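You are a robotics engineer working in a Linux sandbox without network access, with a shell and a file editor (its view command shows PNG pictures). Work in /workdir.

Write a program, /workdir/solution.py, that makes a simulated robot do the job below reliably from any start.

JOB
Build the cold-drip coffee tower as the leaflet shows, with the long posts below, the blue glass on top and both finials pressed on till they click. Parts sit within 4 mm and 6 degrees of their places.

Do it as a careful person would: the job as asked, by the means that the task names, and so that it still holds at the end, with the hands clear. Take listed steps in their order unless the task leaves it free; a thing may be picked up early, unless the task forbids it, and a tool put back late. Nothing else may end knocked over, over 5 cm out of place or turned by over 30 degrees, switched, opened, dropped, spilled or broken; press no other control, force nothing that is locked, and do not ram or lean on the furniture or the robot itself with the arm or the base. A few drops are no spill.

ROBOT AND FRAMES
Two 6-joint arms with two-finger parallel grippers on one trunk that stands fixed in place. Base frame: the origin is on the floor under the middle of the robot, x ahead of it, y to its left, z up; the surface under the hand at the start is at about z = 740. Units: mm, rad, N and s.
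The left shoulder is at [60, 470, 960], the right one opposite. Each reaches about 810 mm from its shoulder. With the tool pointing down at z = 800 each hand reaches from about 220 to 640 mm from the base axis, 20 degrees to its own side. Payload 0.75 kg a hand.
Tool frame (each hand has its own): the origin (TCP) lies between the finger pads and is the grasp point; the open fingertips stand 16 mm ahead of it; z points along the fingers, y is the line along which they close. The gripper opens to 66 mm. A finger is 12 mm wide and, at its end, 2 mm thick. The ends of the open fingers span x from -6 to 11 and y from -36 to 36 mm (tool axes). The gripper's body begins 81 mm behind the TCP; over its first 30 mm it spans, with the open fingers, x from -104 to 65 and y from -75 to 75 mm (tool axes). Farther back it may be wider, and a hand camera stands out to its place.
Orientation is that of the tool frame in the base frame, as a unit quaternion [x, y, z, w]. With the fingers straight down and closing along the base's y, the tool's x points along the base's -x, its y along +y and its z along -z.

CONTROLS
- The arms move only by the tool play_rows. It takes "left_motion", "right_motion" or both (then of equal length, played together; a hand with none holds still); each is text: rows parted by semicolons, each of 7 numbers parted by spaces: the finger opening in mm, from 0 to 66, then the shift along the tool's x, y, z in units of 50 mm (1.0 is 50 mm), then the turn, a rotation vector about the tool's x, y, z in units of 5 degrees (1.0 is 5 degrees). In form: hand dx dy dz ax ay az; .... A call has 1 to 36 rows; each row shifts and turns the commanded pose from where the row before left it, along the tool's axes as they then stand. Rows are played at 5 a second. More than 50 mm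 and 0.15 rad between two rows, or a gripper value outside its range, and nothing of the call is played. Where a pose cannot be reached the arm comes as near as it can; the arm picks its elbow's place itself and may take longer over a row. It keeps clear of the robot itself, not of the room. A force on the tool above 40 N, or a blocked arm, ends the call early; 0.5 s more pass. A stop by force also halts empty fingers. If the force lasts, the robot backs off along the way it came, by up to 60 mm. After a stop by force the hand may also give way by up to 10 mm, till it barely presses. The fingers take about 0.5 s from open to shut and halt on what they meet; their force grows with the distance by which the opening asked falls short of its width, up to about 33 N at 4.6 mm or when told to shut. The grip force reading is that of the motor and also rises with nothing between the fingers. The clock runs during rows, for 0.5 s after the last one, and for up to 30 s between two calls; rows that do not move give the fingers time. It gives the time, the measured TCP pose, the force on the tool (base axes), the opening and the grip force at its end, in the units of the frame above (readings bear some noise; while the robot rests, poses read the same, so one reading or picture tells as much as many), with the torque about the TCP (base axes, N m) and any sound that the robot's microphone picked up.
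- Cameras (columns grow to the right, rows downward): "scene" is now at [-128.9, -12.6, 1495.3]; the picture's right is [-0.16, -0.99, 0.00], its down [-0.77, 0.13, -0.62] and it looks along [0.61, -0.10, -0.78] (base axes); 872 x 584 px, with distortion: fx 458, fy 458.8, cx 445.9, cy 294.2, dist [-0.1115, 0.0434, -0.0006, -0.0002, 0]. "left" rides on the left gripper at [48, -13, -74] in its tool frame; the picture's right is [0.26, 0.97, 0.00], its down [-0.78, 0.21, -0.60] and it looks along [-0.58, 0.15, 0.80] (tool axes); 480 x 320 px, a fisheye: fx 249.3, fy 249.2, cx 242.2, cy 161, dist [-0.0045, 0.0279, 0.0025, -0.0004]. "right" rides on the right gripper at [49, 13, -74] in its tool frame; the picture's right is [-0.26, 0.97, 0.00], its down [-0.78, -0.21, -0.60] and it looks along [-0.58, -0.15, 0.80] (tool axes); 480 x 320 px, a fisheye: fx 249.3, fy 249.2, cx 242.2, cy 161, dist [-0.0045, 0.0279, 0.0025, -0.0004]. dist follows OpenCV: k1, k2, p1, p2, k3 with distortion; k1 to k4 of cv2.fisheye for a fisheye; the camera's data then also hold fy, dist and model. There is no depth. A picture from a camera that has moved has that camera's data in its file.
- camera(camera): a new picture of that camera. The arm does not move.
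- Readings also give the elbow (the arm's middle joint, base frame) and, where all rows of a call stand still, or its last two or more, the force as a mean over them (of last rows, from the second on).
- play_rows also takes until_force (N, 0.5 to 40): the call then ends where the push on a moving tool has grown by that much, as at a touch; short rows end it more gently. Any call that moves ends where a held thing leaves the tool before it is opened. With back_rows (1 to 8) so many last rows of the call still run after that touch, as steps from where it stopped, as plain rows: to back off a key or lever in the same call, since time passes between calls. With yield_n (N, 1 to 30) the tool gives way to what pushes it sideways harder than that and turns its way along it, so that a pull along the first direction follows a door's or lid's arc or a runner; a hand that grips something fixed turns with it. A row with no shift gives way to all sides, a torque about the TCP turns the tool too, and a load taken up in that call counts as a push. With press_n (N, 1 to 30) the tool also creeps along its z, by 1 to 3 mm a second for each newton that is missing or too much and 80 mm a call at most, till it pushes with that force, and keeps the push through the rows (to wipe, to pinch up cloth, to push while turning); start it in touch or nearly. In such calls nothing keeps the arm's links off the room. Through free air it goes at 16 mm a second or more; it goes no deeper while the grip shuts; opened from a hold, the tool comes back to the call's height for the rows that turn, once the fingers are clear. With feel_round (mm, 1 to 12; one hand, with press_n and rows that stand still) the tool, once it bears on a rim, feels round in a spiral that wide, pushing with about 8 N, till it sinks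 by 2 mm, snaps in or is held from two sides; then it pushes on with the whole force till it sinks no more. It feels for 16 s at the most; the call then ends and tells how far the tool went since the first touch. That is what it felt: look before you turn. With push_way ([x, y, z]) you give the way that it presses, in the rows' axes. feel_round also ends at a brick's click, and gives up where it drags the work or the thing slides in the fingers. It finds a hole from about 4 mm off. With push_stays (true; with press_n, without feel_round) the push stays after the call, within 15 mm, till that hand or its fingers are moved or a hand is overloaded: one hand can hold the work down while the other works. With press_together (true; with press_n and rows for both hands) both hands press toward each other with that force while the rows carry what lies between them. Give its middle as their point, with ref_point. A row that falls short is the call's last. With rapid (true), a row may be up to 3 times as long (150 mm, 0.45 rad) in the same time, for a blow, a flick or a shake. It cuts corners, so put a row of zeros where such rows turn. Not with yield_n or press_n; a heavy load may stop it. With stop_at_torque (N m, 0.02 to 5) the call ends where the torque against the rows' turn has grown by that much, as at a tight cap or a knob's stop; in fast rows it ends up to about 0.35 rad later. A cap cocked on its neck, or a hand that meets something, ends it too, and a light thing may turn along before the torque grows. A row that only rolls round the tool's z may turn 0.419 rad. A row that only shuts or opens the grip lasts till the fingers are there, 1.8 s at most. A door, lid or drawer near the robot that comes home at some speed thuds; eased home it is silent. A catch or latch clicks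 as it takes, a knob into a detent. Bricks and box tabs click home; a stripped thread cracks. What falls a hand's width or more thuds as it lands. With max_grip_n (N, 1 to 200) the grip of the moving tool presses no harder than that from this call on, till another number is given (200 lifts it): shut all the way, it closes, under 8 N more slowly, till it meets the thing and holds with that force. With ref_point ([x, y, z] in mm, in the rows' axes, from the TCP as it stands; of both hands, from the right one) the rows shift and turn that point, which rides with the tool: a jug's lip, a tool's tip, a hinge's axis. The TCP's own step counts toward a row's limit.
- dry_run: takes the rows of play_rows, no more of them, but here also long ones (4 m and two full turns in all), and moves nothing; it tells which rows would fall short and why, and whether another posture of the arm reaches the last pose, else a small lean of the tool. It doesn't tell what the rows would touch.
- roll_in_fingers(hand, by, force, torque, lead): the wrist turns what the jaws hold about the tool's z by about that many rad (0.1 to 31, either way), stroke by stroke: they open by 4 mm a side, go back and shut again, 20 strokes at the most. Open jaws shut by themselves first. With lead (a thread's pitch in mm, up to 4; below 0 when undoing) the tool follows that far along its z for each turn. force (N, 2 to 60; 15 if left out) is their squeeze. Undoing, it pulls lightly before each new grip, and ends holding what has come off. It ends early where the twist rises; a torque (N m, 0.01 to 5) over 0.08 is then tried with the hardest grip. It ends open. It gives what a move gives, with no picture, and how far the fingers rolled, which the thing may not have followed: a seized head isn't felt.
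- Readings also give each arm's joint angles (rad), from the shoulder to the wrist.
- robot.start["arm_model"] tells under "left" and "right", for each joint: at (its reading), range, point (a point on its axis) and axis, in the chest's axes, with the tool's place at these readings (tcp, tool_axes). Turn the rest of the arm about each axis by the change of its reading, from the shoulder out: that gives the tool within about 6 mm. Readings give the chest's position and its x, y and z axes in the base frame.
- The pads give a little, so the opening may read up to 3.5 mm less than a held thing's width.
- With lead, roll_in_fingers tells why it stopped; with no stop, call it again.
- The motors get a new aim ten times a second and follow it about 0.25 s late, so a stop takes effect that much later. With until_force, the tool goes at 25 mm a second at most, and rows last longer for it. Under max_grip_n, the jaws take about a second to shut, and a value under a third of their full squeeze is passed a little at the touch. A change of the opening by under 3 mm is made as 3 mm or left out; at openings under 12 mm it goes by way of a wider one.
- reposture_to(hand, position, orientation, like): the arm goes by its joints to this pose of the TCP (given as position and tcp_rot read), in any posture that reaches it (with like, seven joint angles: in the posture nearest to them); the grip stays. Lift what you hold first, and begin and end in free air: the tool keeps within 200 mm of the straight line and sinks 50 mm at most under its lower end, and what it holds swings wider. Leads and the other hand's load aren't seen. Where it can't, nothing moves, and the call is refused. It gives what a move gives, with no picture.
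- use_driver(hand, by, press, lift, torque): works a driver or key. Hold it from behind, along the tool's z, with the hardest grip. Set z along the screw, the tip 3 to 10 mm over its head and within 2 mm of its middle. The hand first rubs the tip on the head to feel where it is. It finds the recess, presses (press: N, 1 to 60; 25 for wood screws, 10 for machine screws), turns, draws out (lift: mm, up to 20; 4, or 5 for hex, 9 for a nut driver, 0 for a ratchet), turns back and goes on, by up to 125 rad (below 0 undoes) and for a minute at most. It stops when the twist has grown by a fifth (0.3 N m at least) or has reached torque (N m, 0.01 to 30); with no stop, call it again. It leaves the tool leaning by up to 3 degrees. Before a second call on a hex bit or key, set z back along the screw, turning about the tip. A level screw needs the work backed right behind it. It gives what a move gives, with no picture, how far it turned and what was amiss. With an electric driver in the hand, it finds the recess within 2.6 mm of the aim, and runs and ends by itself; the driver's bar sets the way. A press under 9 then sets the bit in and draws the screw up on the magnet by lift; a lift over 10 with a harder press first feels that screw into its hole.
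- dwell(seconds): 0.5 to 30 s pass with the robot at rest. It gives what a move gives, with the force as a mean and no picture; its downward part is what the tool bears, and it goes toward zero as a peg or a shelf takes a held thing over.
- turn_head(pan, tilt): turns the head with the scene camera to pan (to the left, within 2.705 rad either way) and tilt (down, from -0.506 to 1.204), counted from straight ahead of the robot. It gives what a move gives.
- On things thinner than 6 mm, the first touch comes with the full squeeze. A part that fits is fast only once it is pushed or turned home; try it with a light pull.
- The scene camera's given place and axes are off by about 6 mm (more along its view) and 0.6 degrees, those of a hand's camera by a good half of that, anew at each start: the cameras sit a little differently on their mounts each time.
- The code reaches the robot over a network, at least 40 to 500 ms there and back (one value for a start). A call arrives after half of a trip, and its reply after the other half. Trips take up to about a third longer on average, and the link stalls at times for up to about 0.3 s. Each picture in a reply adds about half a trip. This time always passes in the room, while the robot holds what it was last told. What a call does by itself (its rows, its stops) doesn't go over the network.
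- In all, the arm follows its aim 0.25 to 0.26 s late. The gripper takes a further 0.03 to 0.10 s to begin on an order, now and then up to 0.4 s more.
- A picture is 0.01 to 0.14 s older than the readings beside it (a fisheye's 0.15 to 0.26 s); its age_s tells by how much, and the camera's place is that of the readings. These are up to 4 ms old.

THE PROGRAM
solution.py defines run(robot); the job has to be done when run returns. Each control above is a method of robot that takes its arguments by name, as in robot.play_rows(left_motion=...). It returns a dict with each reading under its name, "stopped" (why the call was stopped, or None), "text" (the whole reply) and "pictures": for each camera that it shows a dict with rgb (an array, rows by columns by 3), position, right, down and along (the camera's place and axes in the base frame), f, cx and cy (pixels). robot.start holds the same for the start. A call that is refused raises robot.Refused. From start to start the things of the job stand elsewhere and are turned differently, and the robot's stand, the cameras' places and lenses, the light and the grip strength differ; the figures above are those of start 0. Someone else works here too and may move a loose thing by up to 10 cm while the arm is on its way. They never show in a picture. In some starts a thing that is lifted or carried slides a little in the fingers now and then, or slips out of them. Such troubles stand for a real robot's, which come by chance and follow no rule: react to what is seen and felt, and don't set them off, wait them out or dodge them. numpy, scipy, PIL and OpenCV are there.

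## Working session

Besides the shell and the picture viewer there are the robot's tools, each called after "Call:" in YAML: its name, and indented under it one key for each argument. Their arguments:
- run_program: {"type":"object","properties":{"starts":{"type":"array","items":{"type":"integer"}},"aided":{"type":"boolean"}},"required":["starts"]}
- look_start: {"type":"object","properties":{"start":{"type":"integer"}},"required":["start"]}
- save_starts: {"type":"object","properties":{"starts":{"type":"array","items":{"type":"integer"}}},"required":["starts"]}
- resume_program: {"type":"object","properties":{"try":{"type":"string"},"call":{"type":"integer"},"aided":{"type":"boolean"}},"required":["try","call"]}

Start 0 reads:
clock: 0.0
left_position: [286.1, 38.4, 1055.8]
left_tcp_rot: [0.003, 1.0, 0.008, -0.003]
left_wrist_force: [-0.5, 0.3, -0.4]
left_wrist_torque: [-0.01, 0.0, -0.02]
left_gripper_width: 66.0
left_grip_force: 0.0
left_joint angles: [1.089, 0.504, 0.0, 0.86, 0.0, 1.796, 1.082]
left_elbow: [151.0, 296.1, 1194.0]
right_position: [451.1, -278.2, 983.2]
right_tcp_rot: [-0.002, 1.0, -0.003, -0.007]
right_wrist_force: [0.2, 0.5, -0.2]
right_wrist_torque: [0.03, -0.01, -0.02]
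right_gripper_width: 66.0
right_grip_force: 0.0
right_joint angles: [0.456, 0.288, 0.0, 1.442, 0.0, 1.426, 0.452]
right_elbow: [187.9, -406.9, 1231.2]
chest position: [-0.1, -0.0, 960.0]
chest axes: [[1.0, -0.0002, 0.0], [0.0002, 1.0, 0.0], [0.0, 0.0, 1.0]]
head pan, tilt: [-0.161, 0.902]
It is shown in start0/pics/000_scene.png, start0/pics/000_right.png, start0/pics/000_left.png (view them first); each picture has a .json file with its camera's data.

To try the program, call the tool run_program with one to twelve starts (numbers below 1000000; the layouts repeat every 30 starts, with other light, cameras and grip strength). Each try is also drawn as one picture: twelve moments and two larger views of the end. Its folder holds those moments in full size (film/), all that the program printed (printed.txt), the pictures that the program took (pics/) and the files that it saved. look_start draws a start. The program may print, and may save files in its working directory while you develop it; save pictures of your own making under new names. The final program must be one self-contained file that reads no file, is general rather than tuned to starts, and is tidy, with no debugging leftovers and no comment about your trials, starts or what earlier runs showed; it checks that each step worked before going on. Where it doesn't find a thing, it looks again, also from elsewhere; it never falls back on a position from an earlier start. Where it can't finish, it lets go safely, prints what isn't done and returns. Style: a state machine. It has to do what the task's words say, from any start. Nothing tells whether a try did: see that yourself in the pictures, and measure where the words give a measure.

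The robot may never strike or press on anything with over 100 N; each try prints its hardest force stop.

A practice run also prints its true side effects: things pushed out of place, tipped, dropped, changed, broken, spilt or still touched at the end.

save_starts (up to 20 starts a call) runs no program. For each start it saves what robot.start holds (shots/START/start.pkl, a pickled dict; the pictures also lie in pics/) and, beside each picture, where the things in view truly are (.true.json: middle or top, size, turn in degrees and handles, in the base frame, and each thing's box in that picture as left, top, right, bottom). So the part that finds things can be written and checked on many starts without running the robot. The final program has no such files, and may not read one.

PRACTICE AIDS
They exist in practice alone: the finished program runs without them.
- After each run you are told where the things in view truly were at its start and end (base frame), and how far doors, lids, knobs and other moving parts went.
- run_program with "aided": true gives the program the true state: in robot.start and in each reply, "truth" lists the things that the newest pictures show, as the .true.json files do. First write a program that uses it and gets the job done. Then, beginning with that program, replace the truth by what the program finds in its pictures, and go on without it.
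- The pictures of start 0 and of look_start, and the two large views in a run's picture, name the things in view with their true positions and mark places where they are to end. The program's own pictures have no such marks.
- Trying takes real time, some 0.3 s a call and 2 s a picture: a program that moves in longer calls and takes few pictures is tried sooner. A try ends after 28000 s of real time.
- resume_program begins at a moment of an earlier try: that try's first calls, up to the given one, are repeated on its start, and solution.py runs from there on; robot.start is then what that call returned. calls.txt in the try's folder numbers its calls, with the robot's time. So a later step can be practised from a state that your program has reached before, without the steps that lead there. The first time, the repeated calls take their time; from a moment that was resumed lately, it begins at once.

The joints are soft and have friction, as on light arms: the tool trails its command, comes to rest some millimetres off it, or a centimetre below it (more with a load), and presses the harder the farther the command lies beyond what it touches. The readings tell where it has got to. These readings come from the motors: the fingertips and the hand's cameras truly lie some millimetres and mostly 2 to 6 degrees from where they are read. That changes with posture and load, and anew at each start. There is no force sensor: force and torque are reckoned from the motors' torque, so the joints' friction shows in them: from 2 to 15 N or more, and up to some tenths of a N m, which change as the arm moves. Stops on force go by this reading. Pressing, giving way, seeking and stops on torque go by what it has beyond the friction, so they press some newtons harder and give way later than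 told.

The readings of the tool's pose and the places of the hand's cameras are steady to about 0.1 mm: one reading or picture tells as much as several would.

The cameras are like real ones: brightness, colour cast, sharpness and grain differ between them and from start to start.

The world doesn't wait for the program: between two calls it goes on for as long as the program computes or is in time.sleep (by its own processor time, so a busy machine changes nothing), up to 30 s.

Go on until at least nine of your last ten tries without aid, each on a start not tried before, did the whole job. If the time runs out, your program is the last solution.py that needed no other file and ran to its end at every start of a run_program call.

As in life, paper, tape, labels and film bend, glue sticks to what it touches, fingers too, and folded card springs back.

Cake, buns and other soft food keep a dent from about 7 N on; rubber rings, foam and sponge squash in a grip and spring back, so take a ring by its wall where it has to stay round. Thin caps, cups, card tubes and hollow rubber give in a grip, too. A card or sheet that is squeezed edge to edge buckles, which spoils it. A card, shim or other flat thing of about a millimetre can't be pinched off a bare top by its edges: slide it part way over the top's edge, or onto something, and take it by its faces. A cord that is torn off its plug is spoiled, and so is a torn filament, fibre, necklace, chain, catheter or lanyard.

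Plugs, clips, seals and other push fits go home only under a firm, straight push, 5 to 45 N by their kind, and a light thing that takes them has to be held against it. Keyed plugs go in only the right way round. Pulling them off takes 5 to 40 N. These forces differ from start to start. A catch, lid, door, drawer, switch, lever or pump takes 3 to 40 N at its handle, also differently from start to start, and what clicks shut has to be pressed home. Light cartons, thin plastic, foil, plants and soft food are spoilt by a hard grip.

```bash
cd /workdir; ls -laR . | head -50; cat start0/pics/*.json; nproc; free -g; python3 -c "import cv2, scipy, numpy; print(cv2.__version__, scipy.__version__, numpy.__version__)"; pip list 2>/dev/null
```

```text
.:
total 16
drwxr-xr-x  4 agent agent 4096 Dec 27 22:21 .
drwxr-xr-x 22 root  root  4096 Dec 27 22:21 ..
drwxr-xr-x  2 agent agent 4096 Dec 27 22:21 pics
drwxr-xr-x  3 agent agent 4096 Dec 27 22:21 start0

./pics:
total 8
drwxr-xr-x 2 agent agent 4096 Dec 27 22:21 .
drwxr-xr-x 4 agent agent 4096 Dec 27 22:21 ..

./start0:
total 12
drwxr-xr-x 3 agent agent 4096 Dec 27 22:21 .
drwxr-xr-x 4 agent agent 4096 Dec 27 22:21 ..
drwxr-xr-x 2 agent agent 4096 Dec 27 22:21 pics

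./start0/pics:
total 1204
drwxr-xr-x 2 agent agent   4096 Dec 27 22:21 .
drwxr-xr-x 3 agent agent   4096 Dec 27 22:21 ..
-rw-r--r-- 1 agent agent    271 Jan  1  1970 000_left.json
-rw-r--r-- 1 agent agent 226873 Jan  1  1970 000_left.png
-rw-r--r-- 1 agent agent    273 Jan  1  1970 000_right.json
-rw-r--r-- 1 agent agent 235923 Jan  1  1970 000_right.png
-rw-r--r-- 1 agent agent    278 Jan  1  1970 000_scene.json
-rw-r--r-- 1 agent agent 743738 Jan  1  1970 000_scene.png
{"position": [237.5, 24.2, 1129.8], "right": [-0.2501, 0.9681, 0.0175], "down": [0.7811, 0.191, 0.5945], "along": [0.5722, 0.1623, -0.8039], "f": 249.3, "cx": 242.2, "cy": 161.0, "fy": 249.2, "dist": [-0.0045, 0.0279, 0.0025, -0.0004], "model": "fisheye", "age_s": 0.252}{"position": [402.9, -264.2, 1058.1], "right": [0.2544, 0.967, -0.0086], "down": [0.7835, -0.2009, 0.588], "along": [0.5669, -0.1563, -0.8087], "f": 249.3, "cx": 242.2, "cy": 161.0, "fy": 249.2, "dist": [-0.0045, 0.0279, 0.0025, -0.0004], "model": "fisheye", "age_s": 0.17}{"position": [-128.9, -12.6, 1495.3], "right": [-0.1599, -0.9871, 0.0], "down": [-0.7746, 0.1255, -0.6198], "along": [0.6119, -0.0991, -0.7847], "f": 458.0, "cx": 445.9, "cy": 294.2, "fy": 458.8, "dist": [-0.1115, 0.0434, -0.0006, -0.0002, 0], "model": "radial", "age_s": 0.118}2
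               total        used        free      shared  buff/cache   available
Mem:               3           0           3           0           0           3
Swap:              0           0           0
4.12.0 1.16.1 2.3.5
```

View /workdir/start0/pics/000_scene.png

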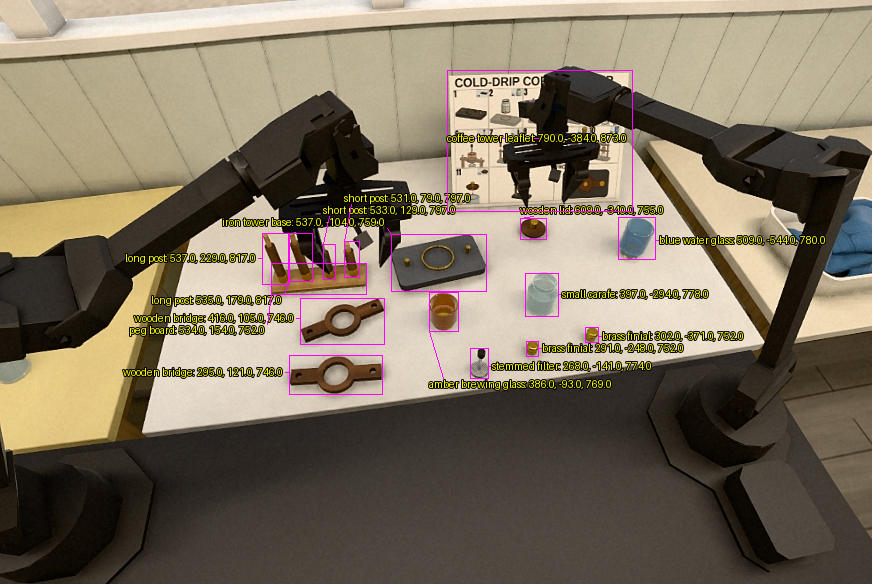

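View /workdir/start0/pics/000_right.png

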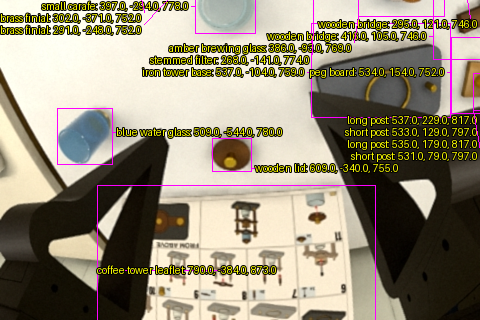

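View /workdir/start0/pics/000_left.png

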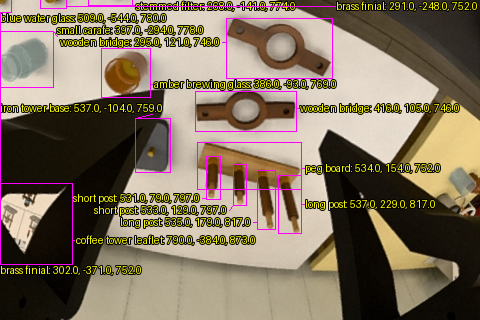

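Call:
save_starts:
  starts: [0,1,2,3,4,5,6,7,8,9,10,11,12,13,14,15,16,17,18,19]

```text
shots/0: start.pkl, pics/000_scene.true.json, pics/000_right.true.json, pics/000_left.true.json
shots/1: start.pkl, pics/000_scene.true.json, pics/000_right.true.json, pics/000_left.true.json
shots/2: start.pkl, pics/000_scene.true.json, pics/000_right.true.json, pics/000_left.true.json
shots/3: start.pkl, pics/000_scene.true.json, pics/000_right.true.json, pics/000_left.true.json
shots/4: start.pkl, pics/000_scene.true.json, pics/000_right.true.json, pics/000_left.true.json
shots/5: start.pkl, pics/000_scene.true.json, pics/000_right.true.json, pics/000_left.true.json
shots/6: start.pkl, pics/000_scene.true.json, pics/000_right.true.json, pics/000_left.true.json
shots/7: start.pkl, pics/000_scene.true.json, pics/000_right.true.json, pics/000_left.true.json
shots/8: start.pkl, pics/000_scene.true.json, pics/000_right.true.json, pics/000_left.true.json
shots/9: start.pkl, pics/000_scene.true.json, pics/000_right.true.json, pics/000_left.true.json
shots/10: start.pkl, pics/000_scene.true.json, pics/000_right.true.json, pics/000_left.true.json
shots/11: start.pkl, pics/000_scene.true.json, pics/000_right.true.json, pics/000_left.true.json
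shots/12: start.pkl, pics/000_scene.true.json, pics/000_right.true.json, pics/000_left.true.json
shots/13: start.pkl, pics/000_scene.true.json, pics/000_right.true.json, pics/000_left.true.json
shots/14: start.pkl, pics/000_scene.true.json, pics/000_right.true.json, pics/000_left.true.json
shots/15: start.pkl, pics/000_scene.true.json, pics/000_right.true.json, pics/000_left.true.json
shots/16: start.pkl, pics/000_scene.true.json, pics/000_right.true.json, pics/000_left.true.json
shots/17: start.pkl, pics/000_scene.true.json, pics/000_right.true.json, pics/000_left.true.json
shots/18: start.pkl, pics/000_scene.true.json, pics/000_right.true.json, pics/000_left.true.json
shots/19: start.pkl, pics/000_scene.true.json, pics/000_right.true.json, pics/000_left.true.json
```

Call:
look_start:
  start: 1

```text
clock: 0.0
left_position: [340.2, 242.7, 1025.2]
left_tcp_rot: [0.001, 1.0, 0.005, -0.005]
left_wrist_force: [-0.8, -0.2, 0.2]
left_wrist_torque: [-0.02, -0.03, 0.0]
left_gripper_width: 66.1
left_grip_force: 0.0
left_joint angles: [0.682, 0.021, 0.0, 1.663, 0.0, 1.473, 0.679]
left_elbow: [111.1, 428.8, 1259.2]
right_position: [341.7, -84.4, 977.1]
right_tcp_rot: [-0.002, 1.0, -0.006, -0.005]
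right_wrist_force: [0.6, -0.4, -0.1]
right_wrist_torque: [-0.01, 0.04, -0.02]
right_gripper_width: 66.1
right_grip_force: 0.0
right_joint angles: [0.939, 0.442, 0.0, 1.225, 0.0, 1.491, 0.934]
right_elbow: [167.2, -323.1, 1205.9]
chest position: [-0.1, -0.1, 959.8]
chest axes: [[1.0, -0.0002, 0.0], [0.0002, 1.0, 0.0], [0.0, 0.0, 1.0]]
head pan, tilt: [-0.01, 0.836]
pictures: runs/002_start1/pics/000_scene.png, runs/002_start1/pics/000_right.png, runs/002_start1/pics/000_left.png
```

Call:
save_starts:
  starts: [20,21,22,23,24,25,26,27,28,29]

```text
shots/20: start.pkl, pics/000_scene.true.json, pics/000_right.true.json, pics/000_left.true.json
shots/21: start.pkl, pics/000_scene.true.json, pics/000_right.true.json, pics/000_left.true.json
shots/22: start.pkl, pics/000_scene.true.json, pics/000_right.true.json, pics/000_left.true.json
shots/23: start.pkl, pics/000_scene.true.json, pics/000_right.true.json, pics/000_left.true.json
shots/24: start.pkl, pics/000_scene.true.json, pics/000_right.true.json, pics/000_left.true.json
shots/25: start.pkl, pics/000_scene.true.json, pics/000_right.true.json, pics/000_left.true.json
shots/26: start.pkl, pics/000_scene.true.json, pics/000_right.true.json, pics/000_left.true.json
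shots/27: start.pkl, pics/000_scene.true.json, pics/000_right.true.json, pics/000_left.true.json
shots/28: start.pkl, pics/000_scene.true.json, pics/000_right.true.json, pics/000_left.true.json
shots/29: start.pkl, pics/000_scene.true.json, pics/000_right.true.json, pics/000_left.true.json
```

```bash
cd /workdir; ls -R shots/0 runs; cat shots/0/pics/000_scene.true.json; python3 -c "
import pickle
d=pickle.load(open('shots/0/start.pkl','rb'))
for k,v in d.items():
    if k=='pictures':
        for c,p in v.items(): print(c,{a:(b.shape if a=='rgb' else b) for a,b in p.items()})
    else: print(k,':',v)
"
```

```text
runs:
002_start1

runs/002_start1:
pics

runs/002_start1/pics:
000_left.json
000_left.png
000_right.json
000_right.png
000_scene.json
000_scene.png

shots/0:
pics
start.pkl

shots/0/pics:
000_left.json
000_left.png
000_left.true.json
000_right.json
000_right.png
000_right.true.json
000_scene.json
000_scene.png
000_scene.true.json
{"time_s": 0.0, "things": [{"name": "iron tower base", "centre": [537.0, -104.0, 759.0], "size": [190.0, 110.0, 38.0], "yaw": 97.0, "tilt": 0, "foot_top_z": [740.0, 778.0], "box": [391, 234, 486, 291]}, {"name": "long post", "centre": [537.0, 229.0, 817.0], "size": [21.0, 20.0, 135.0], "yaw": -92.0, "tilt": 0, "foot_top_z": [750.0, 885.0], "box": [262, 233, 289, 284]}, {"name": "short post", "centre": [533.0, 129.0, 797.0], "size": [21.0, 20.0, 95.0], "yaw": -92.0, "tilt": 0, "foot_top_z": [750.0, 845.0], "box": [323, 244, 335, 279]}, {"name": "wooden bridge", "centre": [295.0, 121.0, 746.0], "size": [166.0, 73.0, 12.0], "yaw": -94.0, "tilt": 0, "foot_top_z": [740.0, 752.0], "box": [289, 355, 382, 394]}, {"name": "long post", "centre": [535.0, 179.0, 817.0], "size": [21.0, 20.0, 135.0], "yaw": -92.0, "tilt": 0, "foot_top_z": [750.0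, 885.0], "box": [288, 233, 312, 281]}, {"name": "short post", "centre": [531.0, 79.0, 797.0], "size": [21.0, 20.0, 95.0], "yaw": -92.0, "tilt": 0, "foot_top_z": [750.0, 845.0], "box": [344, 241, 359, 277]}, {"name": "wooden bridge", "centre": [416.0, 105.0, 746.0], "size": [166.0, 73.0, 12.0], "yaw": -71.0, "tilt": 0, "foot_top_z": [740.0, 752.0], "box": [300, 298, 384, 344]}, {"name": "small carafe", "centre": [397.0, -294.0, 778.0], "size": [61.0, 61.0, 76.0], "yaw": 38.0, "tilt": 0, "foot_top_z": [740.0, 816.0], "box": [525, 273, 558, 316]}, {"name": "amber brewing glass", "centre": [386.0, -93.0, 769.0], "size": [57.0, 57.0, 58.0], "yaw": -8.0, "tilt": 0, "foot_top_z": [740.0, 798.0], "box": [429, 292, 458, 331]}, {"name": "stemmed filter", "centre": [268.0, -141.0, 774.0], "size": [35.0, 35.0, 68.0], "yaw": -63.0, "tilt": 0, "foot_top_z": [740.0, 808.0], "box": [470, 348, 488, 378]}, {"name": "blue water glass", "centre": [509.0, -544.0, 780.0], "size": [61.0, 61.0, 80.0], "yaw": -85.0, "tilt": 0, "foot_top_z": [740.0, 820.0], "box": [618, 217, 655, 259]}, {"name": "wooden lid", "centre": [609.0, -340.0, 755.0], "size": [60.0, 60.0, 30.0], "yaw": -76.0, "tilt": 0, "foot_top_z": [740.0, 770.0], "box": [520, 218, 546, 239]}, {"name": "brass finial", "centre": [302.0, -371.0, 752.0], "size": [22.0, 22.0, 24.0], "yaw": 13.0, "tilt": 0, "foot_top_z": [740.0, 764.0], "box": [585, 327, 598, 342]}, {"name": "brass finial", "centre": [291.0, -248.0, 752.0], "size": [22.0, 22.0, 24.0], "yaw": 138.0, "tilt": 0, "foot_top_z": [740.0, 764.0], "box": [526, 341, 538, 356]}, {"name": "coffee tower leaflet", "centre": [790.0, -384.0, 873.0], "size": [420.0, 193.0, 265.0], "yaw": -94.0, "tilt": 0, "foot_top_z": [740.0, 1005.0], "box": [447, 70, 632, 211]}, {"name": "peg board", "centre":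 [534.0, 154.0, 752.0], "size": [200.0, 60.0, 24.0], "yaw": -92.0, "tilt": 0, "foot_top_z": [740.0, 764.0], "box": [271, 263, 366, 294]}]}stopped : None
text : clock: 0.0
left_position: [286.1, 38.4, 1055.8]
left_tcp_rot: [0.003, 1.0, 0.008, -0.003]
left_wrist_force: [-0.5, 0.3, -0.4]
left_wrist_torque: [-0.01, 0.0, -0.02]
left_gripper_width: 66.0
left_grip_force: 0.0
left_joint angles: [1.089, 0.504, 0.0, 0.86, 0.0, 1.796, 1.082]
left_elbow: [151.0, 296.1, 1194.0]
right_position: [451.1, -278.2, 983.2]
right_tcp_rot: [-0.002, 1.0, -0.003, -0.007]
right_wrist_force: [0.2, 0.5, -0.2]
right_wrist_torque: [0.03, -0.01, -0.02]
right_gripper_width: 66.0
right_grip_force: 0.0
right_joint angles: [0.456, 0.288, 0.0, 1.442, 0.0, 1.426, 0.452]
right_elbow: [187.9, -406.9, 1231.2]
chest position: [-0.1, -0.0, 960.0]
chest axes: [[1.0, -0.0002, 0.0], [0.0002, 1.0, 0.0], [0.0, 0.0, 1.0]]
head pan, tilt: [-0.161, 0.902]
clock : 0.0
left_position : [286.1, 38.4, 1055.8]
left_tcp_rot : [0.003, 1.0, 0.008, -0.003]
left_wrist_force : [-0.5, 0.3, -0.4]
left_wrist_torque : [-0.01, 0.0, -0.02]
left_gripper_width : 66.0
left_grip_force : 0.0
left_joint angles : [1.089, 0.504, 0.0, 0.86, 0.0, 1.796, 1.082]
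left_elbow : [151.0, 296.1, 1194.0]
right_position : [451.1, -278.2, 983.2]
right_tcp_rot : [-0.002, 1.0, -0.003, -0.007]
right_wrist_force : [0.2, 0.5, -0.2]
right_wrist_torque : [0.03, -0.01, -0.02]
right_gripper_width : 66.0
right_grip_force : 0.0
right_joint angles : [0.456, 0.288, 0.0, 1.442, 0.0, 1.426, 0.452]
right_elbow : [187.9, -406.9, 1231.2]
chest position : [-0.1, -0.0, 960.0]
chest axes : [[1.0, -0.0002, 0.0], [0.0002, 1.0, 0.0], [0.0, 0.0, 1.0]]
head pan, tilt : [-0.161, 0.902]
scene {'position': array([-128.9,  -12.6, 1495.3]), 'right': array([-0.1599, -0.9871,  0.    ]), 'down': array([-0.7746,  0.1255, -0.6198]), 'along': array([ 0.6119, -0.0991, -0.7847]), 'f': 458.0, 'cx': 445.9, 'cy': 294.2, 'fy': 458.8, 'dist': array([-0.1115,  0.0434, -0.0006, -0.0002,  0.    ]), 'model': 'radial', 'age_s': 0.118, 'rgb': (584, 872, 3)}
right {'position': array([ 402.9, -264.2, 1058.1]), 'right': array([ 0.2544,  0.967 , -0.0086]), 'down': array([ 0.7835, -0.2009,  0.588 ]), 'along': array([ 0.5669, -0.1563, -0.8087]), 'f': 249.3, 'cx': 242.2, 'cy': 161.0, 'fy': 249.2, 'dist': array([-0.0045,  0.0279,  0.0025, -0.0004]), 'model': 'fisheye', 'age_s': 0.17, 'rgb': (320, 480, 3)}
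left {'position': array([ 237.5,   24.2, 1129.8]), 'right': array([-0.2501,  0.9681,  0.0175]), 'down': array([0.7811, 0.191 , 0.5945]), 'along': array([ 0.5722,  0.1623, -0.8039]), 'f': 249.3, 'cx': 242.2, 'cy': 161.0, 'fy': 249.2, 'dist': array([-0.0045,  0.0279,  0.0025, -0.0004]), 'model': 'fisheye', 'age_s': 0.252, 'rgb': (320, 480, 3)}
arm_model : {'left': {'at': [1.08821, 0.5037, 0.0, 0.86027, 0.00035, 1.79525, 1.08298], 'range': [[-3.05433, 3.05433], [-1.81514, 1.22173], [0.0, 0.0], [0.03491, 3.10669], [-3.05433, 3.05433], [-1.8326, 2.19911], [-3.05433, 3.05433]], 'point': [[60.0, 470.0, -48.0], [60.0, 470.0, 0.0], [60.0, 470.0, 0.0], [151.4, 295.6, 234.0], [242.2, 122.2, 275.1], [287.6, 35.5, 295.6], [286.7, 37.1, 190.9]], 'axis': [[0.0, 0.0, -1.0], [0.8858, 0.464, 0.0], [0.0, 0.0, 0.0], [0.8858, 0.464, 0.0], [-0.4541, 0.8669, -0.2054], [0.8858, 0.464, -0.0003], [0.0084, -0.0154, 0.9998]], 'slides': [False, False, False, False, False, False, False], 'tcp': [286.0, 38.5, 95.9], 'tool_axes': [[-1.0, 0.0045, 0.0077], [0.0046, 0.9999, 0.0153], [-0.0076, 0.0154, -0.9999]]}, 'right': {'at': [0.45623, 0.28868, 0.0, 1.44217, 0.00017, 1.42628, 0.45256], 'range': [[-3.05433, 3.05433], [-1.81514, 1.22173], [0.0, 0.0], [0.03491, 3.10669], [-3.05433, 3.05433], [-1.8326, 2.19911], [-3.05433, 3.05433]], 'point': [[60.0, -470.0, -48.1], [60.0, -470.0, 0.0], [60.0, -470.0, 0.0], [187.9, -407.2, 270.6], [365.2, -320.2, 238.8], [453.8, -276.8, 222.8], [452.3, -277.5, 118.1]], 'axis': [[0.0, 0.0, 1.0], [-0.4405, 0.8977, 0.0], [0.0, 0.0, 0.0], [-0.4405, 0.8977, 0.0], [0.8863, 0.4349, -0.1594], [-0.4405, 0.8977, 0.0001], [-0.0139, -0.0067, -0.9999]], 'slides': [False, False, False, False, False, False, False], 'tcp': [451.1, -278.1, 23.1], 'tool_axes': [[-0.9999, -0.0028, 0.0132], [-0.0029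, 1.0, -0.0067], [-0.0131, -0.0067, -0.9999]]}}
```

View /workdir/runs/002_start1/pics/000_scene.png

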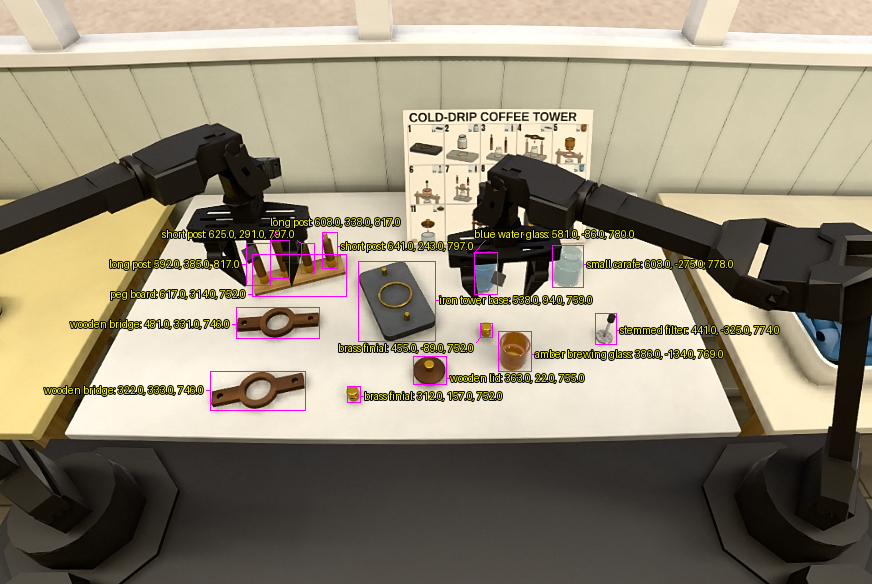

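```bash
cd /workdir; cat > tab.py <<'E'
import json,pickle,numpy as np,cv2
for s in range(30):
    th={}
    T=json.load(open(f'shots/{s}/pics/000_scene.true.json'))['things']
    d=pickle.load(open(f'shots/{s}/start.pkl','rb'))
    print('== ',s,'L',d['left_position'],'R',d['right_position'],'head',d['head pan, tilt'],'chest',d['chest position'], d['pictures']['scene']['position'], len(T))
    print('   ',' | '.join(f"{t['name'].split()[-1] if 'post' not in t['name'] and 'glass' not in t['name'] else t['name'].split()[0]} {t['centre'][0]:.0f},{t['centre'][1]:.0f},{t['yaw']:.0f}" for t in T), T[0]['foot_top_z'])
ims=[cv2.imread(f'shots/{s}/pics/000_scene.png') for s in range(30)]
for k in range(0,30,6):
    m=np.vstack([np.hstack(ims[k+2*i:k+2*i+2]) for i in range(3)])
    cv2.imwrite(f'pics/m{k}.png',m)
E
python3 tab.py
```

```text
==  0 L [286.1, 38.4, 1055.8] R [451.1, -278.2, 983.2] head [-0.161, 0.902] chest [-0.1, -0.0, 960.0] [-128.9  -12.6 1495.3] 16
    base 537,-104,97 | long 537,229,-92 | short 533,129,-92 | bridge 295,121,-94 | long 535,179,-92 | short 531,79,-92 | bridge 416,105,-71 | carafe 397,-294,38 | amber 386,-93,-8 | filter 268,-141,-63 | blue 509,-544,-85 | lid 609,-340,-76 | finial 302,-371,13 | finial 291,-248,138 | leaflet 790,-384,-94 | board 534,154,-92 [740.0, 778.0]
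==  1 L [340.2, 242.7, 1025.2] R [341.7, -84.4, 977.1] head [-0.01, 0.836] chest [-0.1, -0.1, 959.8] [-1.2420e+02 -8.0000e-01  1.5007e+03] 15
    base 538,94,-157 | long 592,385,-71 | short 625,291,-71 | bridge 322,333,105 | long 608,338,-71 | short 641,243,-71 | bridge 481,331,-85 | carafe 608,-275,-179 | amber 386,-134,-14 | filter 441,-325,101 | blue 581,-86,-54 | lid 363,22,29 | finial 312,157,-140 | finial 455,-89,172 | board 617,314,-71 [740.0, 778.0]
==  2 L [379.4, 643.0, 1051.4] R [388.0, -355.4, 1026.7] head [-0.155, 1.014] chest [0.1, -0.2, 960.0] [-136.   -11.2 1486.9] 16
    base 450,-196,-18 | long 532,155,-84 | short 543,55,-84 | bridge 263,50,-93 | long 538,105,-84 | short 549,6,-84 | bridge 428,84,-87 | carafe 240,-469,84 | amber 540,-321,-90 | filter 628,-129,171 | blue 494,-500,-103 | lid 326,-345,-66 | finial 253,-258,-6 | finial 251,-172,-61 | beaker 345,705,-90 | cone 450,745,-90 [740.0, 778.0]
==  3 L [359.4, 676.0, 1055.6] R [478.3, -327.4, 975.2] head [-0.148, 0.878] chest [0.1, -0.1, 960.0] [-127.4  -11.8 1497.2] 16
    base 464,-76,-99 | long 652,256,-116 | short 609,166,-116 | bridge 305,-99,-79 | long 630,211,-116 | short 587,121,-116 | bridge 390,194,-129 | carafe 414,-465,-100 | amber 560,-432,72 | filter 400,-223,-1 | blue 599,-181,-73 | lid 334,-370,-122 | finial 632,-114,-93 | finial 344,49,-169 | beaker 395,805,-90 | leaflet 794,-349,-87 [740.0, 778.0]
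==  4 L [388.9, 218.6, 987.8] R [327.6, -130.0, 984.8] head [0.024, 0.817] chest [-0.0, -0.1, 959.9] [-123.3    2.1 1502.2] 15
    base 436,-151,-94 | long 407,208,-59 | short 459,122,-59 | bridge 290,-87,-90 | long 433,165,-59 | short 485,79,-59 | bridge 631,153,-64 | carafe 578,-216,96 | amber 515,-503,147 | filter 293,121,4 | blue 344,-324,134 | lid 551,-385,78 | finial 306,240,-98 | finial 331,-208,-173 | board 446,143,-59 [740.0, 778.0]
==  5 L [361.8, 207.1, 1010.5] R [339.4, -94.3, 1003.9] head [-0.171, 0.955] chest [0.1, -0.1, 959.9] [-132.3  -13.  1491.2] 15
    base 395,-21,38 | long 560,210,-73 | short 590,115,-73 | bridge 265,199,-77 | long 575,162,-73 | short 604,67,-73 | bridge 385,245,-99 | carafe 339,-453,122 | amber 409,-291,-44 | filter 299,-304,169 | blue 517,-177,174 | lid 236,-181,-50 | finial 235,39,99 | finial 569,-16,87 | board 582,139,-73 [740.0, 778.0]
==  6 L [350.5, 685.7, 1003.4] R [313.6, -161.9, 1044.7] head [-0.218, 0.909] chest [0.1, 0.1, 959.9] [-130.2  -16.9 1494.7] 16
    base 517,-118,-83 | long 583,222,-74 | short 611,126,-74 | bridge 335,99,92 | long 597,174,-74 | short 625,78,-74 | bridge 466,130,-103 | carafe 490,-378,-179 | amber 650,-160,-139 | filter 374,-98,-67 | blue 643,-253,98 | lid 370,-486,87 | finial 410,-187,80 | finial 529,-313,-113 | beaker 395,755,-90 | auger 390,845,-90 [740.0, 778.0]
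==  7 L [322.5, 143.3, 1006.4] R [376.7, -178.3, 991.4] head [-0.246, 0.82] chest [-0.1, -0.0, 960.1] [-125.8  -20.4 1502. ] 16
    base 550,-36,11 | long 562,240,-99 | short 545,141,-99 | bridge 275,154,-82 | long 553,190,-99 | short 537,92,-99 | bridge 408,201,-83 | carafe 312,-6,89 | amber 562,-194,94 | filter 275,-243,83 | blue 296,-123,50 | lid 546,-366,-119 | finial 459,-229,46 | finial 364,-284,72 | board 549,166,-99 | leaflet 743,-357,-92 [740.0, 778.0]
==  8 L [321.8, 145.8, 1061.3] R [334.8, -109.3, 1000.3] head [0.11, 1.002] chest [0.1, -0.2, 959.9] [-134.7    8.  1487.7] 15
    base 421,-69,-6 | long 483,239,-95 | short 475,140,-95 | bridge 283,296,-125 | long 479,189,-95 | short 471,90,-95 | bridge 603,67,66 | carafe 379,-274,-9 | amber 590,-155,-89 | filter 279,-152,96 | blue 578,-311,-95 | lid 266,-347,-24 | finial 369,123,21 | finial 204,-191,-51 | board 477,165,-95 [740.0, 778.0]
==  9 L [334.8, 109.8, 1018.8] R [374.0, -237.3, 989.1] head [-0.119, 0.859] chest [-0.0, 0.1, 959.9] [-126.    -9.6 1498.7] 15
    base 575,-122,4 | long 711,161,-130 | short 648,84,-130 | bridge 372,84,104 | long 680,122,-130 | short 616,45,-130 | bridge 487,115,-91 | carafe 461,-533,89 | amber 506,-390,50 | filter 485,-242,23 | blue 380,-339,125 | lid 609,-420,-168 | finial 332,-61,170 | finial 458,-2,-171 | board 664,103,-130 [740.0, 778.0]
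==  10 L [354.9, 677.5, 971.0] R [356.2, -217.4, 999.3] head [-0.195, 0.812] chest [0.0, 0.0, 959.9] [-124.5  -16.4 1502.7] 16
    base 577,-231,-67 | long 635,201,-125 | short 578,119,-125 | bridge 375,10,87 | long 606,160,-125 | short 549,78,-125 | bridge 395,262,138 | carafe 501,-393,-82 | amber 379,-377,31 | filter 618,-50,-88 | blue 508,-489,-146 | lid 428,-268,145 | finial 447,-172,-65 | finial 352,-207,-44 | beaker 445,755,-90 | auger 440,845,-90 [740.0, 778.0]
==  11 L [356.3, 678.7, 1022.3] R [375.5, -180.8, 990.1] head [-0.251, 0.963] chest [-0.0, -0.1, 960.1] [-134.1  -18.7 1490.6] 16
    base 609,-75,-180 | long 553,219,-73 | short 583,123,-73 | bridge 299,176,-49 | long 568,171,-73 | short 598,76,-73 | bridge 335,-18,173 | carafe 467,-502,59 | amber 505,-236,93 | filter 342,-212,143 | blue 608,-216,-133 | lid 419,-259,-101 | finial 366,-146,-144 | finial 259,-302,-177 | beaker 395,755,-90 | auger 390,845,-90 [740.0, 778.0]
==  12 L [373.3, 186.7, 1020.3] R [324.9, -138.0, 1062.1] head [-0.351, 1.084] chest [0.0, 0.2, 960.0] [-144.1  -23.  1482. ] 15
    base 527,-82,-175 | long 674,125,-91 | short 672,25,-91 | bridge 342,156,-96 | long 673,75,-91 | short 671,-25,-91 | bridge 502,111,-73 | carafe 384,-283,-5 | amber 621,-405,-112 | filter 355,-106,-95 | blue 436,-415,-90 | lid 527,-236,-102 | finial 342,-12,-35 | finial 591,-273,-99 | board 673,50,-91 [740.0, 778.0]
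==  13 L [401.9, 584.3, 946.5] R [355.4, -424.0, 1035.3] head [-0.08, 0.941] chest [0.2, -0.2, 960.0] [-130.6   -6.2 1492.3] 16
    base 458,-266,-92 | long 558,113,-106 | short 530,17,-106 | bridge 228,123,-94 | long 544,65,-106 | short 517,-31,-106 | bridge 393,145,-92 | carafe 547,-473,98 | amber 312,-219,-85 | filter 237,-357,-131 | blue 589,-344,48 | lid 430,-446,-101 | finial 348,-344,122 | finial 207,-21,132 | beaker 345,755,-90 | cone 450,795,-90 [740.0, 778.0]
==  14 L [348.6, 229.5, 1039.5] R [347.1, -59.6, 980.4] head [-0.035, 1.061] chest [-0.0, -0.1, 960.1] [-135.2   -2.5 1477.5] 15
    base 478,93,-179 | long 422,381,-81 | short 437,282,-81 | bridge 232,328,-85 | long 429,332,-81 | short 445,233,-81 | bridge 334,256,-88 | carafe 400,-335,96 | amber 304,95,-79 | filter 447,-46,180 | blue 276,-143,-43 | lid 213,72,121 | finial 403,-51,-176 | finial 478,-215,-99 | board 433,307,-81 [740.0, 778.0]
==  15 L [341.7, 87.5, 987.5] R [315.7, -158.1, 1081.4] head [-0.173, 0.836] chest [0.0, -0.1, 960.0] [-125.4  -14.3 1500.7] 15
    base 497,-92,-92 | long 635,57,-95 | short 625,-42,-95 | bridge 311,86,69 | long 630,8,-95 | short 621,-92,-95 | bridge 480,153,-82 | carafe 522,-260,-110 | amber 465,-392,-108 | filter 388,-114,-14 | blue 663,-195,78 | lid 348,-346,142 | finial 314,-155,52 | finial 402,-231,-66 | board 628,-17,-95 [740.0, 778.0]
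==  16 L [329.2, 711.6, 1002.0] R [324.8, -136.2, 1009.7] head [-0.016, 0.773] chest [0.0, -0.0, 960.1] [-1.209e+02 -1.300e+00  1.506e+03] 16
    base 492,-4,52 | long 527,291,-59 | short 578,205,-59 | bridge 313,176,-72 | long 553,248,-59 | short 604,162,-59 | bridge 430,210,-90 | carafe 542,-288,177 | amber 537,-198,-116 | filter 317,-265,-33 | blue 396,-428,-129 | lid 437,-204,56 | finial 324,-157,-84 | finial 340,-201,-143 | beaker 395,855,-90 | auger 390,945,-90 [740.0, 778.0]
==  17 L [400.5, 330.3, 999.4] R [336.6, -104.0, 1046.2] head [0.072, 0.977] chest [-0.0, -0.2, 960.0] [-132.9    5.3 1489.6] 15
    base 508,51,33 | long 467,343,-88 | short 471,243,-88 | bridge 265,229,-86 | long 469,293,-88 | short 473,193,-88 | bridge 373,315,-97 | carafe 465,-156,-92 | amber 438,-326,-139 | filter 344,-277,132 | blue 566,-242,-21 | lid 246,91,-91 | finial 335,67,-11 | finial 337,-52,47 | board 470,268,-88 [740.0, 778.0]
==  18 L [339.4, 243.4, 1062.8] R [343.8, -75.2, 979.1] head [0.213, 0.838] chest [-0.1, -0.1, 960.1] [-126.1   17.5 1500.6] 16
    base 485,35,-76 | long 518,354,-58 | short 571,269,-58 | bridge 238,236,-93 | long 544,311,-58 | short 597,226,-58 | bridge 401,305,92 | carafe 436,-174,-53 | amber 230,-104,-159 | filter 294,-230,38 | blue 557,-234,0 | lid 357,-83,-4 | finial 240,79,89 | finial 292,-18,-15 | board 558,290,-58 | leaflet 726,-234,-97 [740.0, 778.0]
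==  19 L [376.6, 328.1, 990.3] R [350.1, -27.3, 953.5] head [-0.007, 1.002] chest [0.0, 0.1, 960.1] [-1.3440e+02 -5.0000e-01  1.4877e+03] 15
    base 521,15,172 | long 532,325,-94 | short 526,226,-94 | bridge 319,366,-77 | long 529,276,-94 | short 522,176,-94 | bridge 430,260,-90 | carafe 531,-200,6 | amber 315,-69,42 | filter 471,-97,-97 | blue 491,-295,47 | lid 372,-167,-33 | finial 366,92,42 | finial 603,222,-11 | board 527,251,-94 [740.0, 778.0]
==  20 L [344.9, 72.4, 1016.0] R [398.5, -311.8, 1040.4] head [-0.18, 0.983] chest [0.0, 0.1, 960.0] [-134.3  -13.2 1489.1] 16
    base 520,-73,4 | long 492,180,-70 | short 527,86,-70 | bridge 248,11,-84 | long 510,133,-70 | short 544,40,-70 | bridge 392,146,-82 | carafe 345,-353,38 | amber 623,-211,-28 | filter 425,-295,166 | blue 501,-399,-161 | lid 374,-516,153 | finial 462,-188,24 | finial 312,-204,14 | board 518,110,-70 | leaflet 727,-487,-89 [740.0, 778.0]
==  21 L [356.5, 218.0, 1058.5] R [335.2, -107.4, 983.6] head [-0.017, 0.833] chest [-0.0, 0.0, 959.9] [-1.2410e+02 -1.4000e+00  1.5009e+03] 15
    base 557,-35,4 | long 512,257,-81 | short 527,159,-81 | bridge 308,206,-97 | long 519,208,-81 | short 535,109,-81 | bridge 415,190,-93 | carafe 516,-216,-77 | amber 371,-195,-124 | filter 293,-135,-75 | blue 522,-372,180 | lid 338,41,-14 | finial 617,72,-74 | finial 343,-104,96 | board 523,183,-81 [740.0, 778.0]
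==  22 L [274.5, 91.5, 1077.2] R [327.4, -130.1, 987.4] head [-0.314, 0.794] chest [0.2, -0.1, 960.0] [-126.1  -26.3 1504.1] 15
    base 383,-144,1 | long 517,204,-88 | short 520,104,-88 | bridge 312,151,-95 | long 518,154,-88 | short 522,54,-88 | bridge 417,81,-86 | carafe 481,-353,119 | amber 330,-426,169 | filter 540,-126,-159 | blue 619,-380,-129 | lid 298,-255,74 | finial 588,42,-119 | finial 648,-138,30 | board 519,129,-88 [740.0, 778.0]
==  23 L [378.4, 175.5, 984.7] R [314.2, -161.1, 1070.9] head [0.012, 1.049] chest [-0.0, -0.1, 959.9] [-1.3750e+02  9.0000e-01  1.4844e+03] 15
    base 468,-77,176 | long 520,177,-68 | short 557,84,-68 | bridge 265,67,-73 | long 539,130,-68 | short 576,38,-68 | bridge 396,127,-77 | carafe 510,-323,-6 | amber 634,-146,-18 | filter 433,-290,-152 | blue 473,-197,-121 | lid 236,-190,-115 | finial 233,247,4 | finial 338,-319,33 | board 548,107,-68 [740.0, 778.0]
==  24 L [377.5, 300.6, 1076.1] R [343.4, -78.9, 1013.8] head [0.01, 0.833] chest [-0.0, 0.1, 959.9] [-1.240e+02  8.000e-01  1.501e+03] 15
    base 528,23,0 | long 559,324,-120 | short 509,237,-120 | bridge 256,276,77 | long 534,280,-120 | short 484,194,-120 | bridge 389,248,-90 | carafe 277,-403,-140 | amber 272,-266,-117 | filter 255,83,-180 | blue 320,-47,-16 | lid 531,-242,132 | finial 393,-7,7 | finial 351,78,163 | board 522,259,-120 [740.0, 778.0]
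==  25 L [337.1, 703.9, 1037.4] R [316.4, -156.3, 1073.3] head [-0.183, 1.037] chest [0.1, -0.0, 959.9] [-137.8  -12.8 1485.3] 16
    base 431,-98,-108 | long 545,268,-97 | short 534,169,-97 | bridge 246,135,96 | long 539,218,-97 | short 528,119,-97 | bridge 375,207,-93 | carafe 267,-175,-22 | amber 341,-368,-126 | filter 420,-263,105 | blue 466,-333,-1 | lid 558,-344,96 | finial 318,8,143 | finial 557,-53,142 | beaker 345,805,-90 | cone 450,845,-90 [740.0, 778.0]
==  26 L [386.9, 621.9, 942.3] R [397.2, -324.0, 1066.3] head [-0.216, 0.916] chest [0.1, 0.0, 960.1] [-130.7  -16.7 1494.1] 16
    base 569,-275,-67 | long 578,87,-102 | short 557,-11,-102 | bridge 327,102,-76 | long 568,38,-102 | short 547,-60,-102 | bridge 440,46,91 | carafe 387,-522,-95 | amber 300,-434,132 | filter 322,-88,-119 | blue 563,-458,-75 | lid 414,-144,-20 | finial 294,-334,93 | finial 514,-126,-74 | beaker 395,655,-90 | auger 390,745,-90 [740.0, 778.0]
==  27 L [435.0, 352.3, 1020.3] R [284.1, -47.9, 1027.2] head [0.021, 0.888] chest [-0.2, 0.1, 960.0] [-127.2    1.7 1496.4] 15
    base 542,124,0 | long 682,378,-91 | short 681,278,-91 | bridge 355,233,68 | long 682,328,-91 | short 680,228,-91 | bridge 531,339,72 | carafe 641,-129,-112 | amber 568,-225,145 | filter 345,-132,-78 | blue 620,-2,179 | lid 420,-68,85 | finial 376,17,-105 | finial 505,-21,-119 | board 681,303,-91 [740.0, 778.0]
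==  28 L [430.7, 250.6, 983.7] R [341.8, -85.9, 1012.7] head [-0.077, 1.084] chest [-0.1, 0.1, 959.8] [-140.3   -5.2 1482. ] 16
    base 450,1,-90 | long 430,295,-90 | short 430,195,-90 | bridge 252,205,12 | long 430,245,-90 | short 430,145,-90 | bridge 650,168,103 | carafe 431,-358,-112 | amber 397,-197,132 | filter 266,-72,-18 | blue 222,-316,-28 | lid 283,-203,-177 | finial 214,26,132 | finial 470,-260,-33 | board 430,220,-90 | leaflet 655,-234,-82 [740.0, 778.0]
==  29 L [329.5, 126.3, 1003.8] R [338.1, -97.8, 986.4] head [-0.15, 0.833] chest [-0.0, 0.2, 960.0] [-125.   -12.3 1500.9] 15
    base 424,-117,-80 | long 524,234,-108 | short 493,139,-108 | bridge 280,210,-91 | long 509,187,-108 | short 477,92,-108 | bridge 379,190,-93 | carafe 255,-334,-106 | amber 559,-199,0 | filter 304,59,-87 | blue 460,-435,60 | lid 276,-133,-157 | finial 567,-85,-44 | finial 569,-263,-136 | board 501,163,-108 [740.0, 778.0]
```

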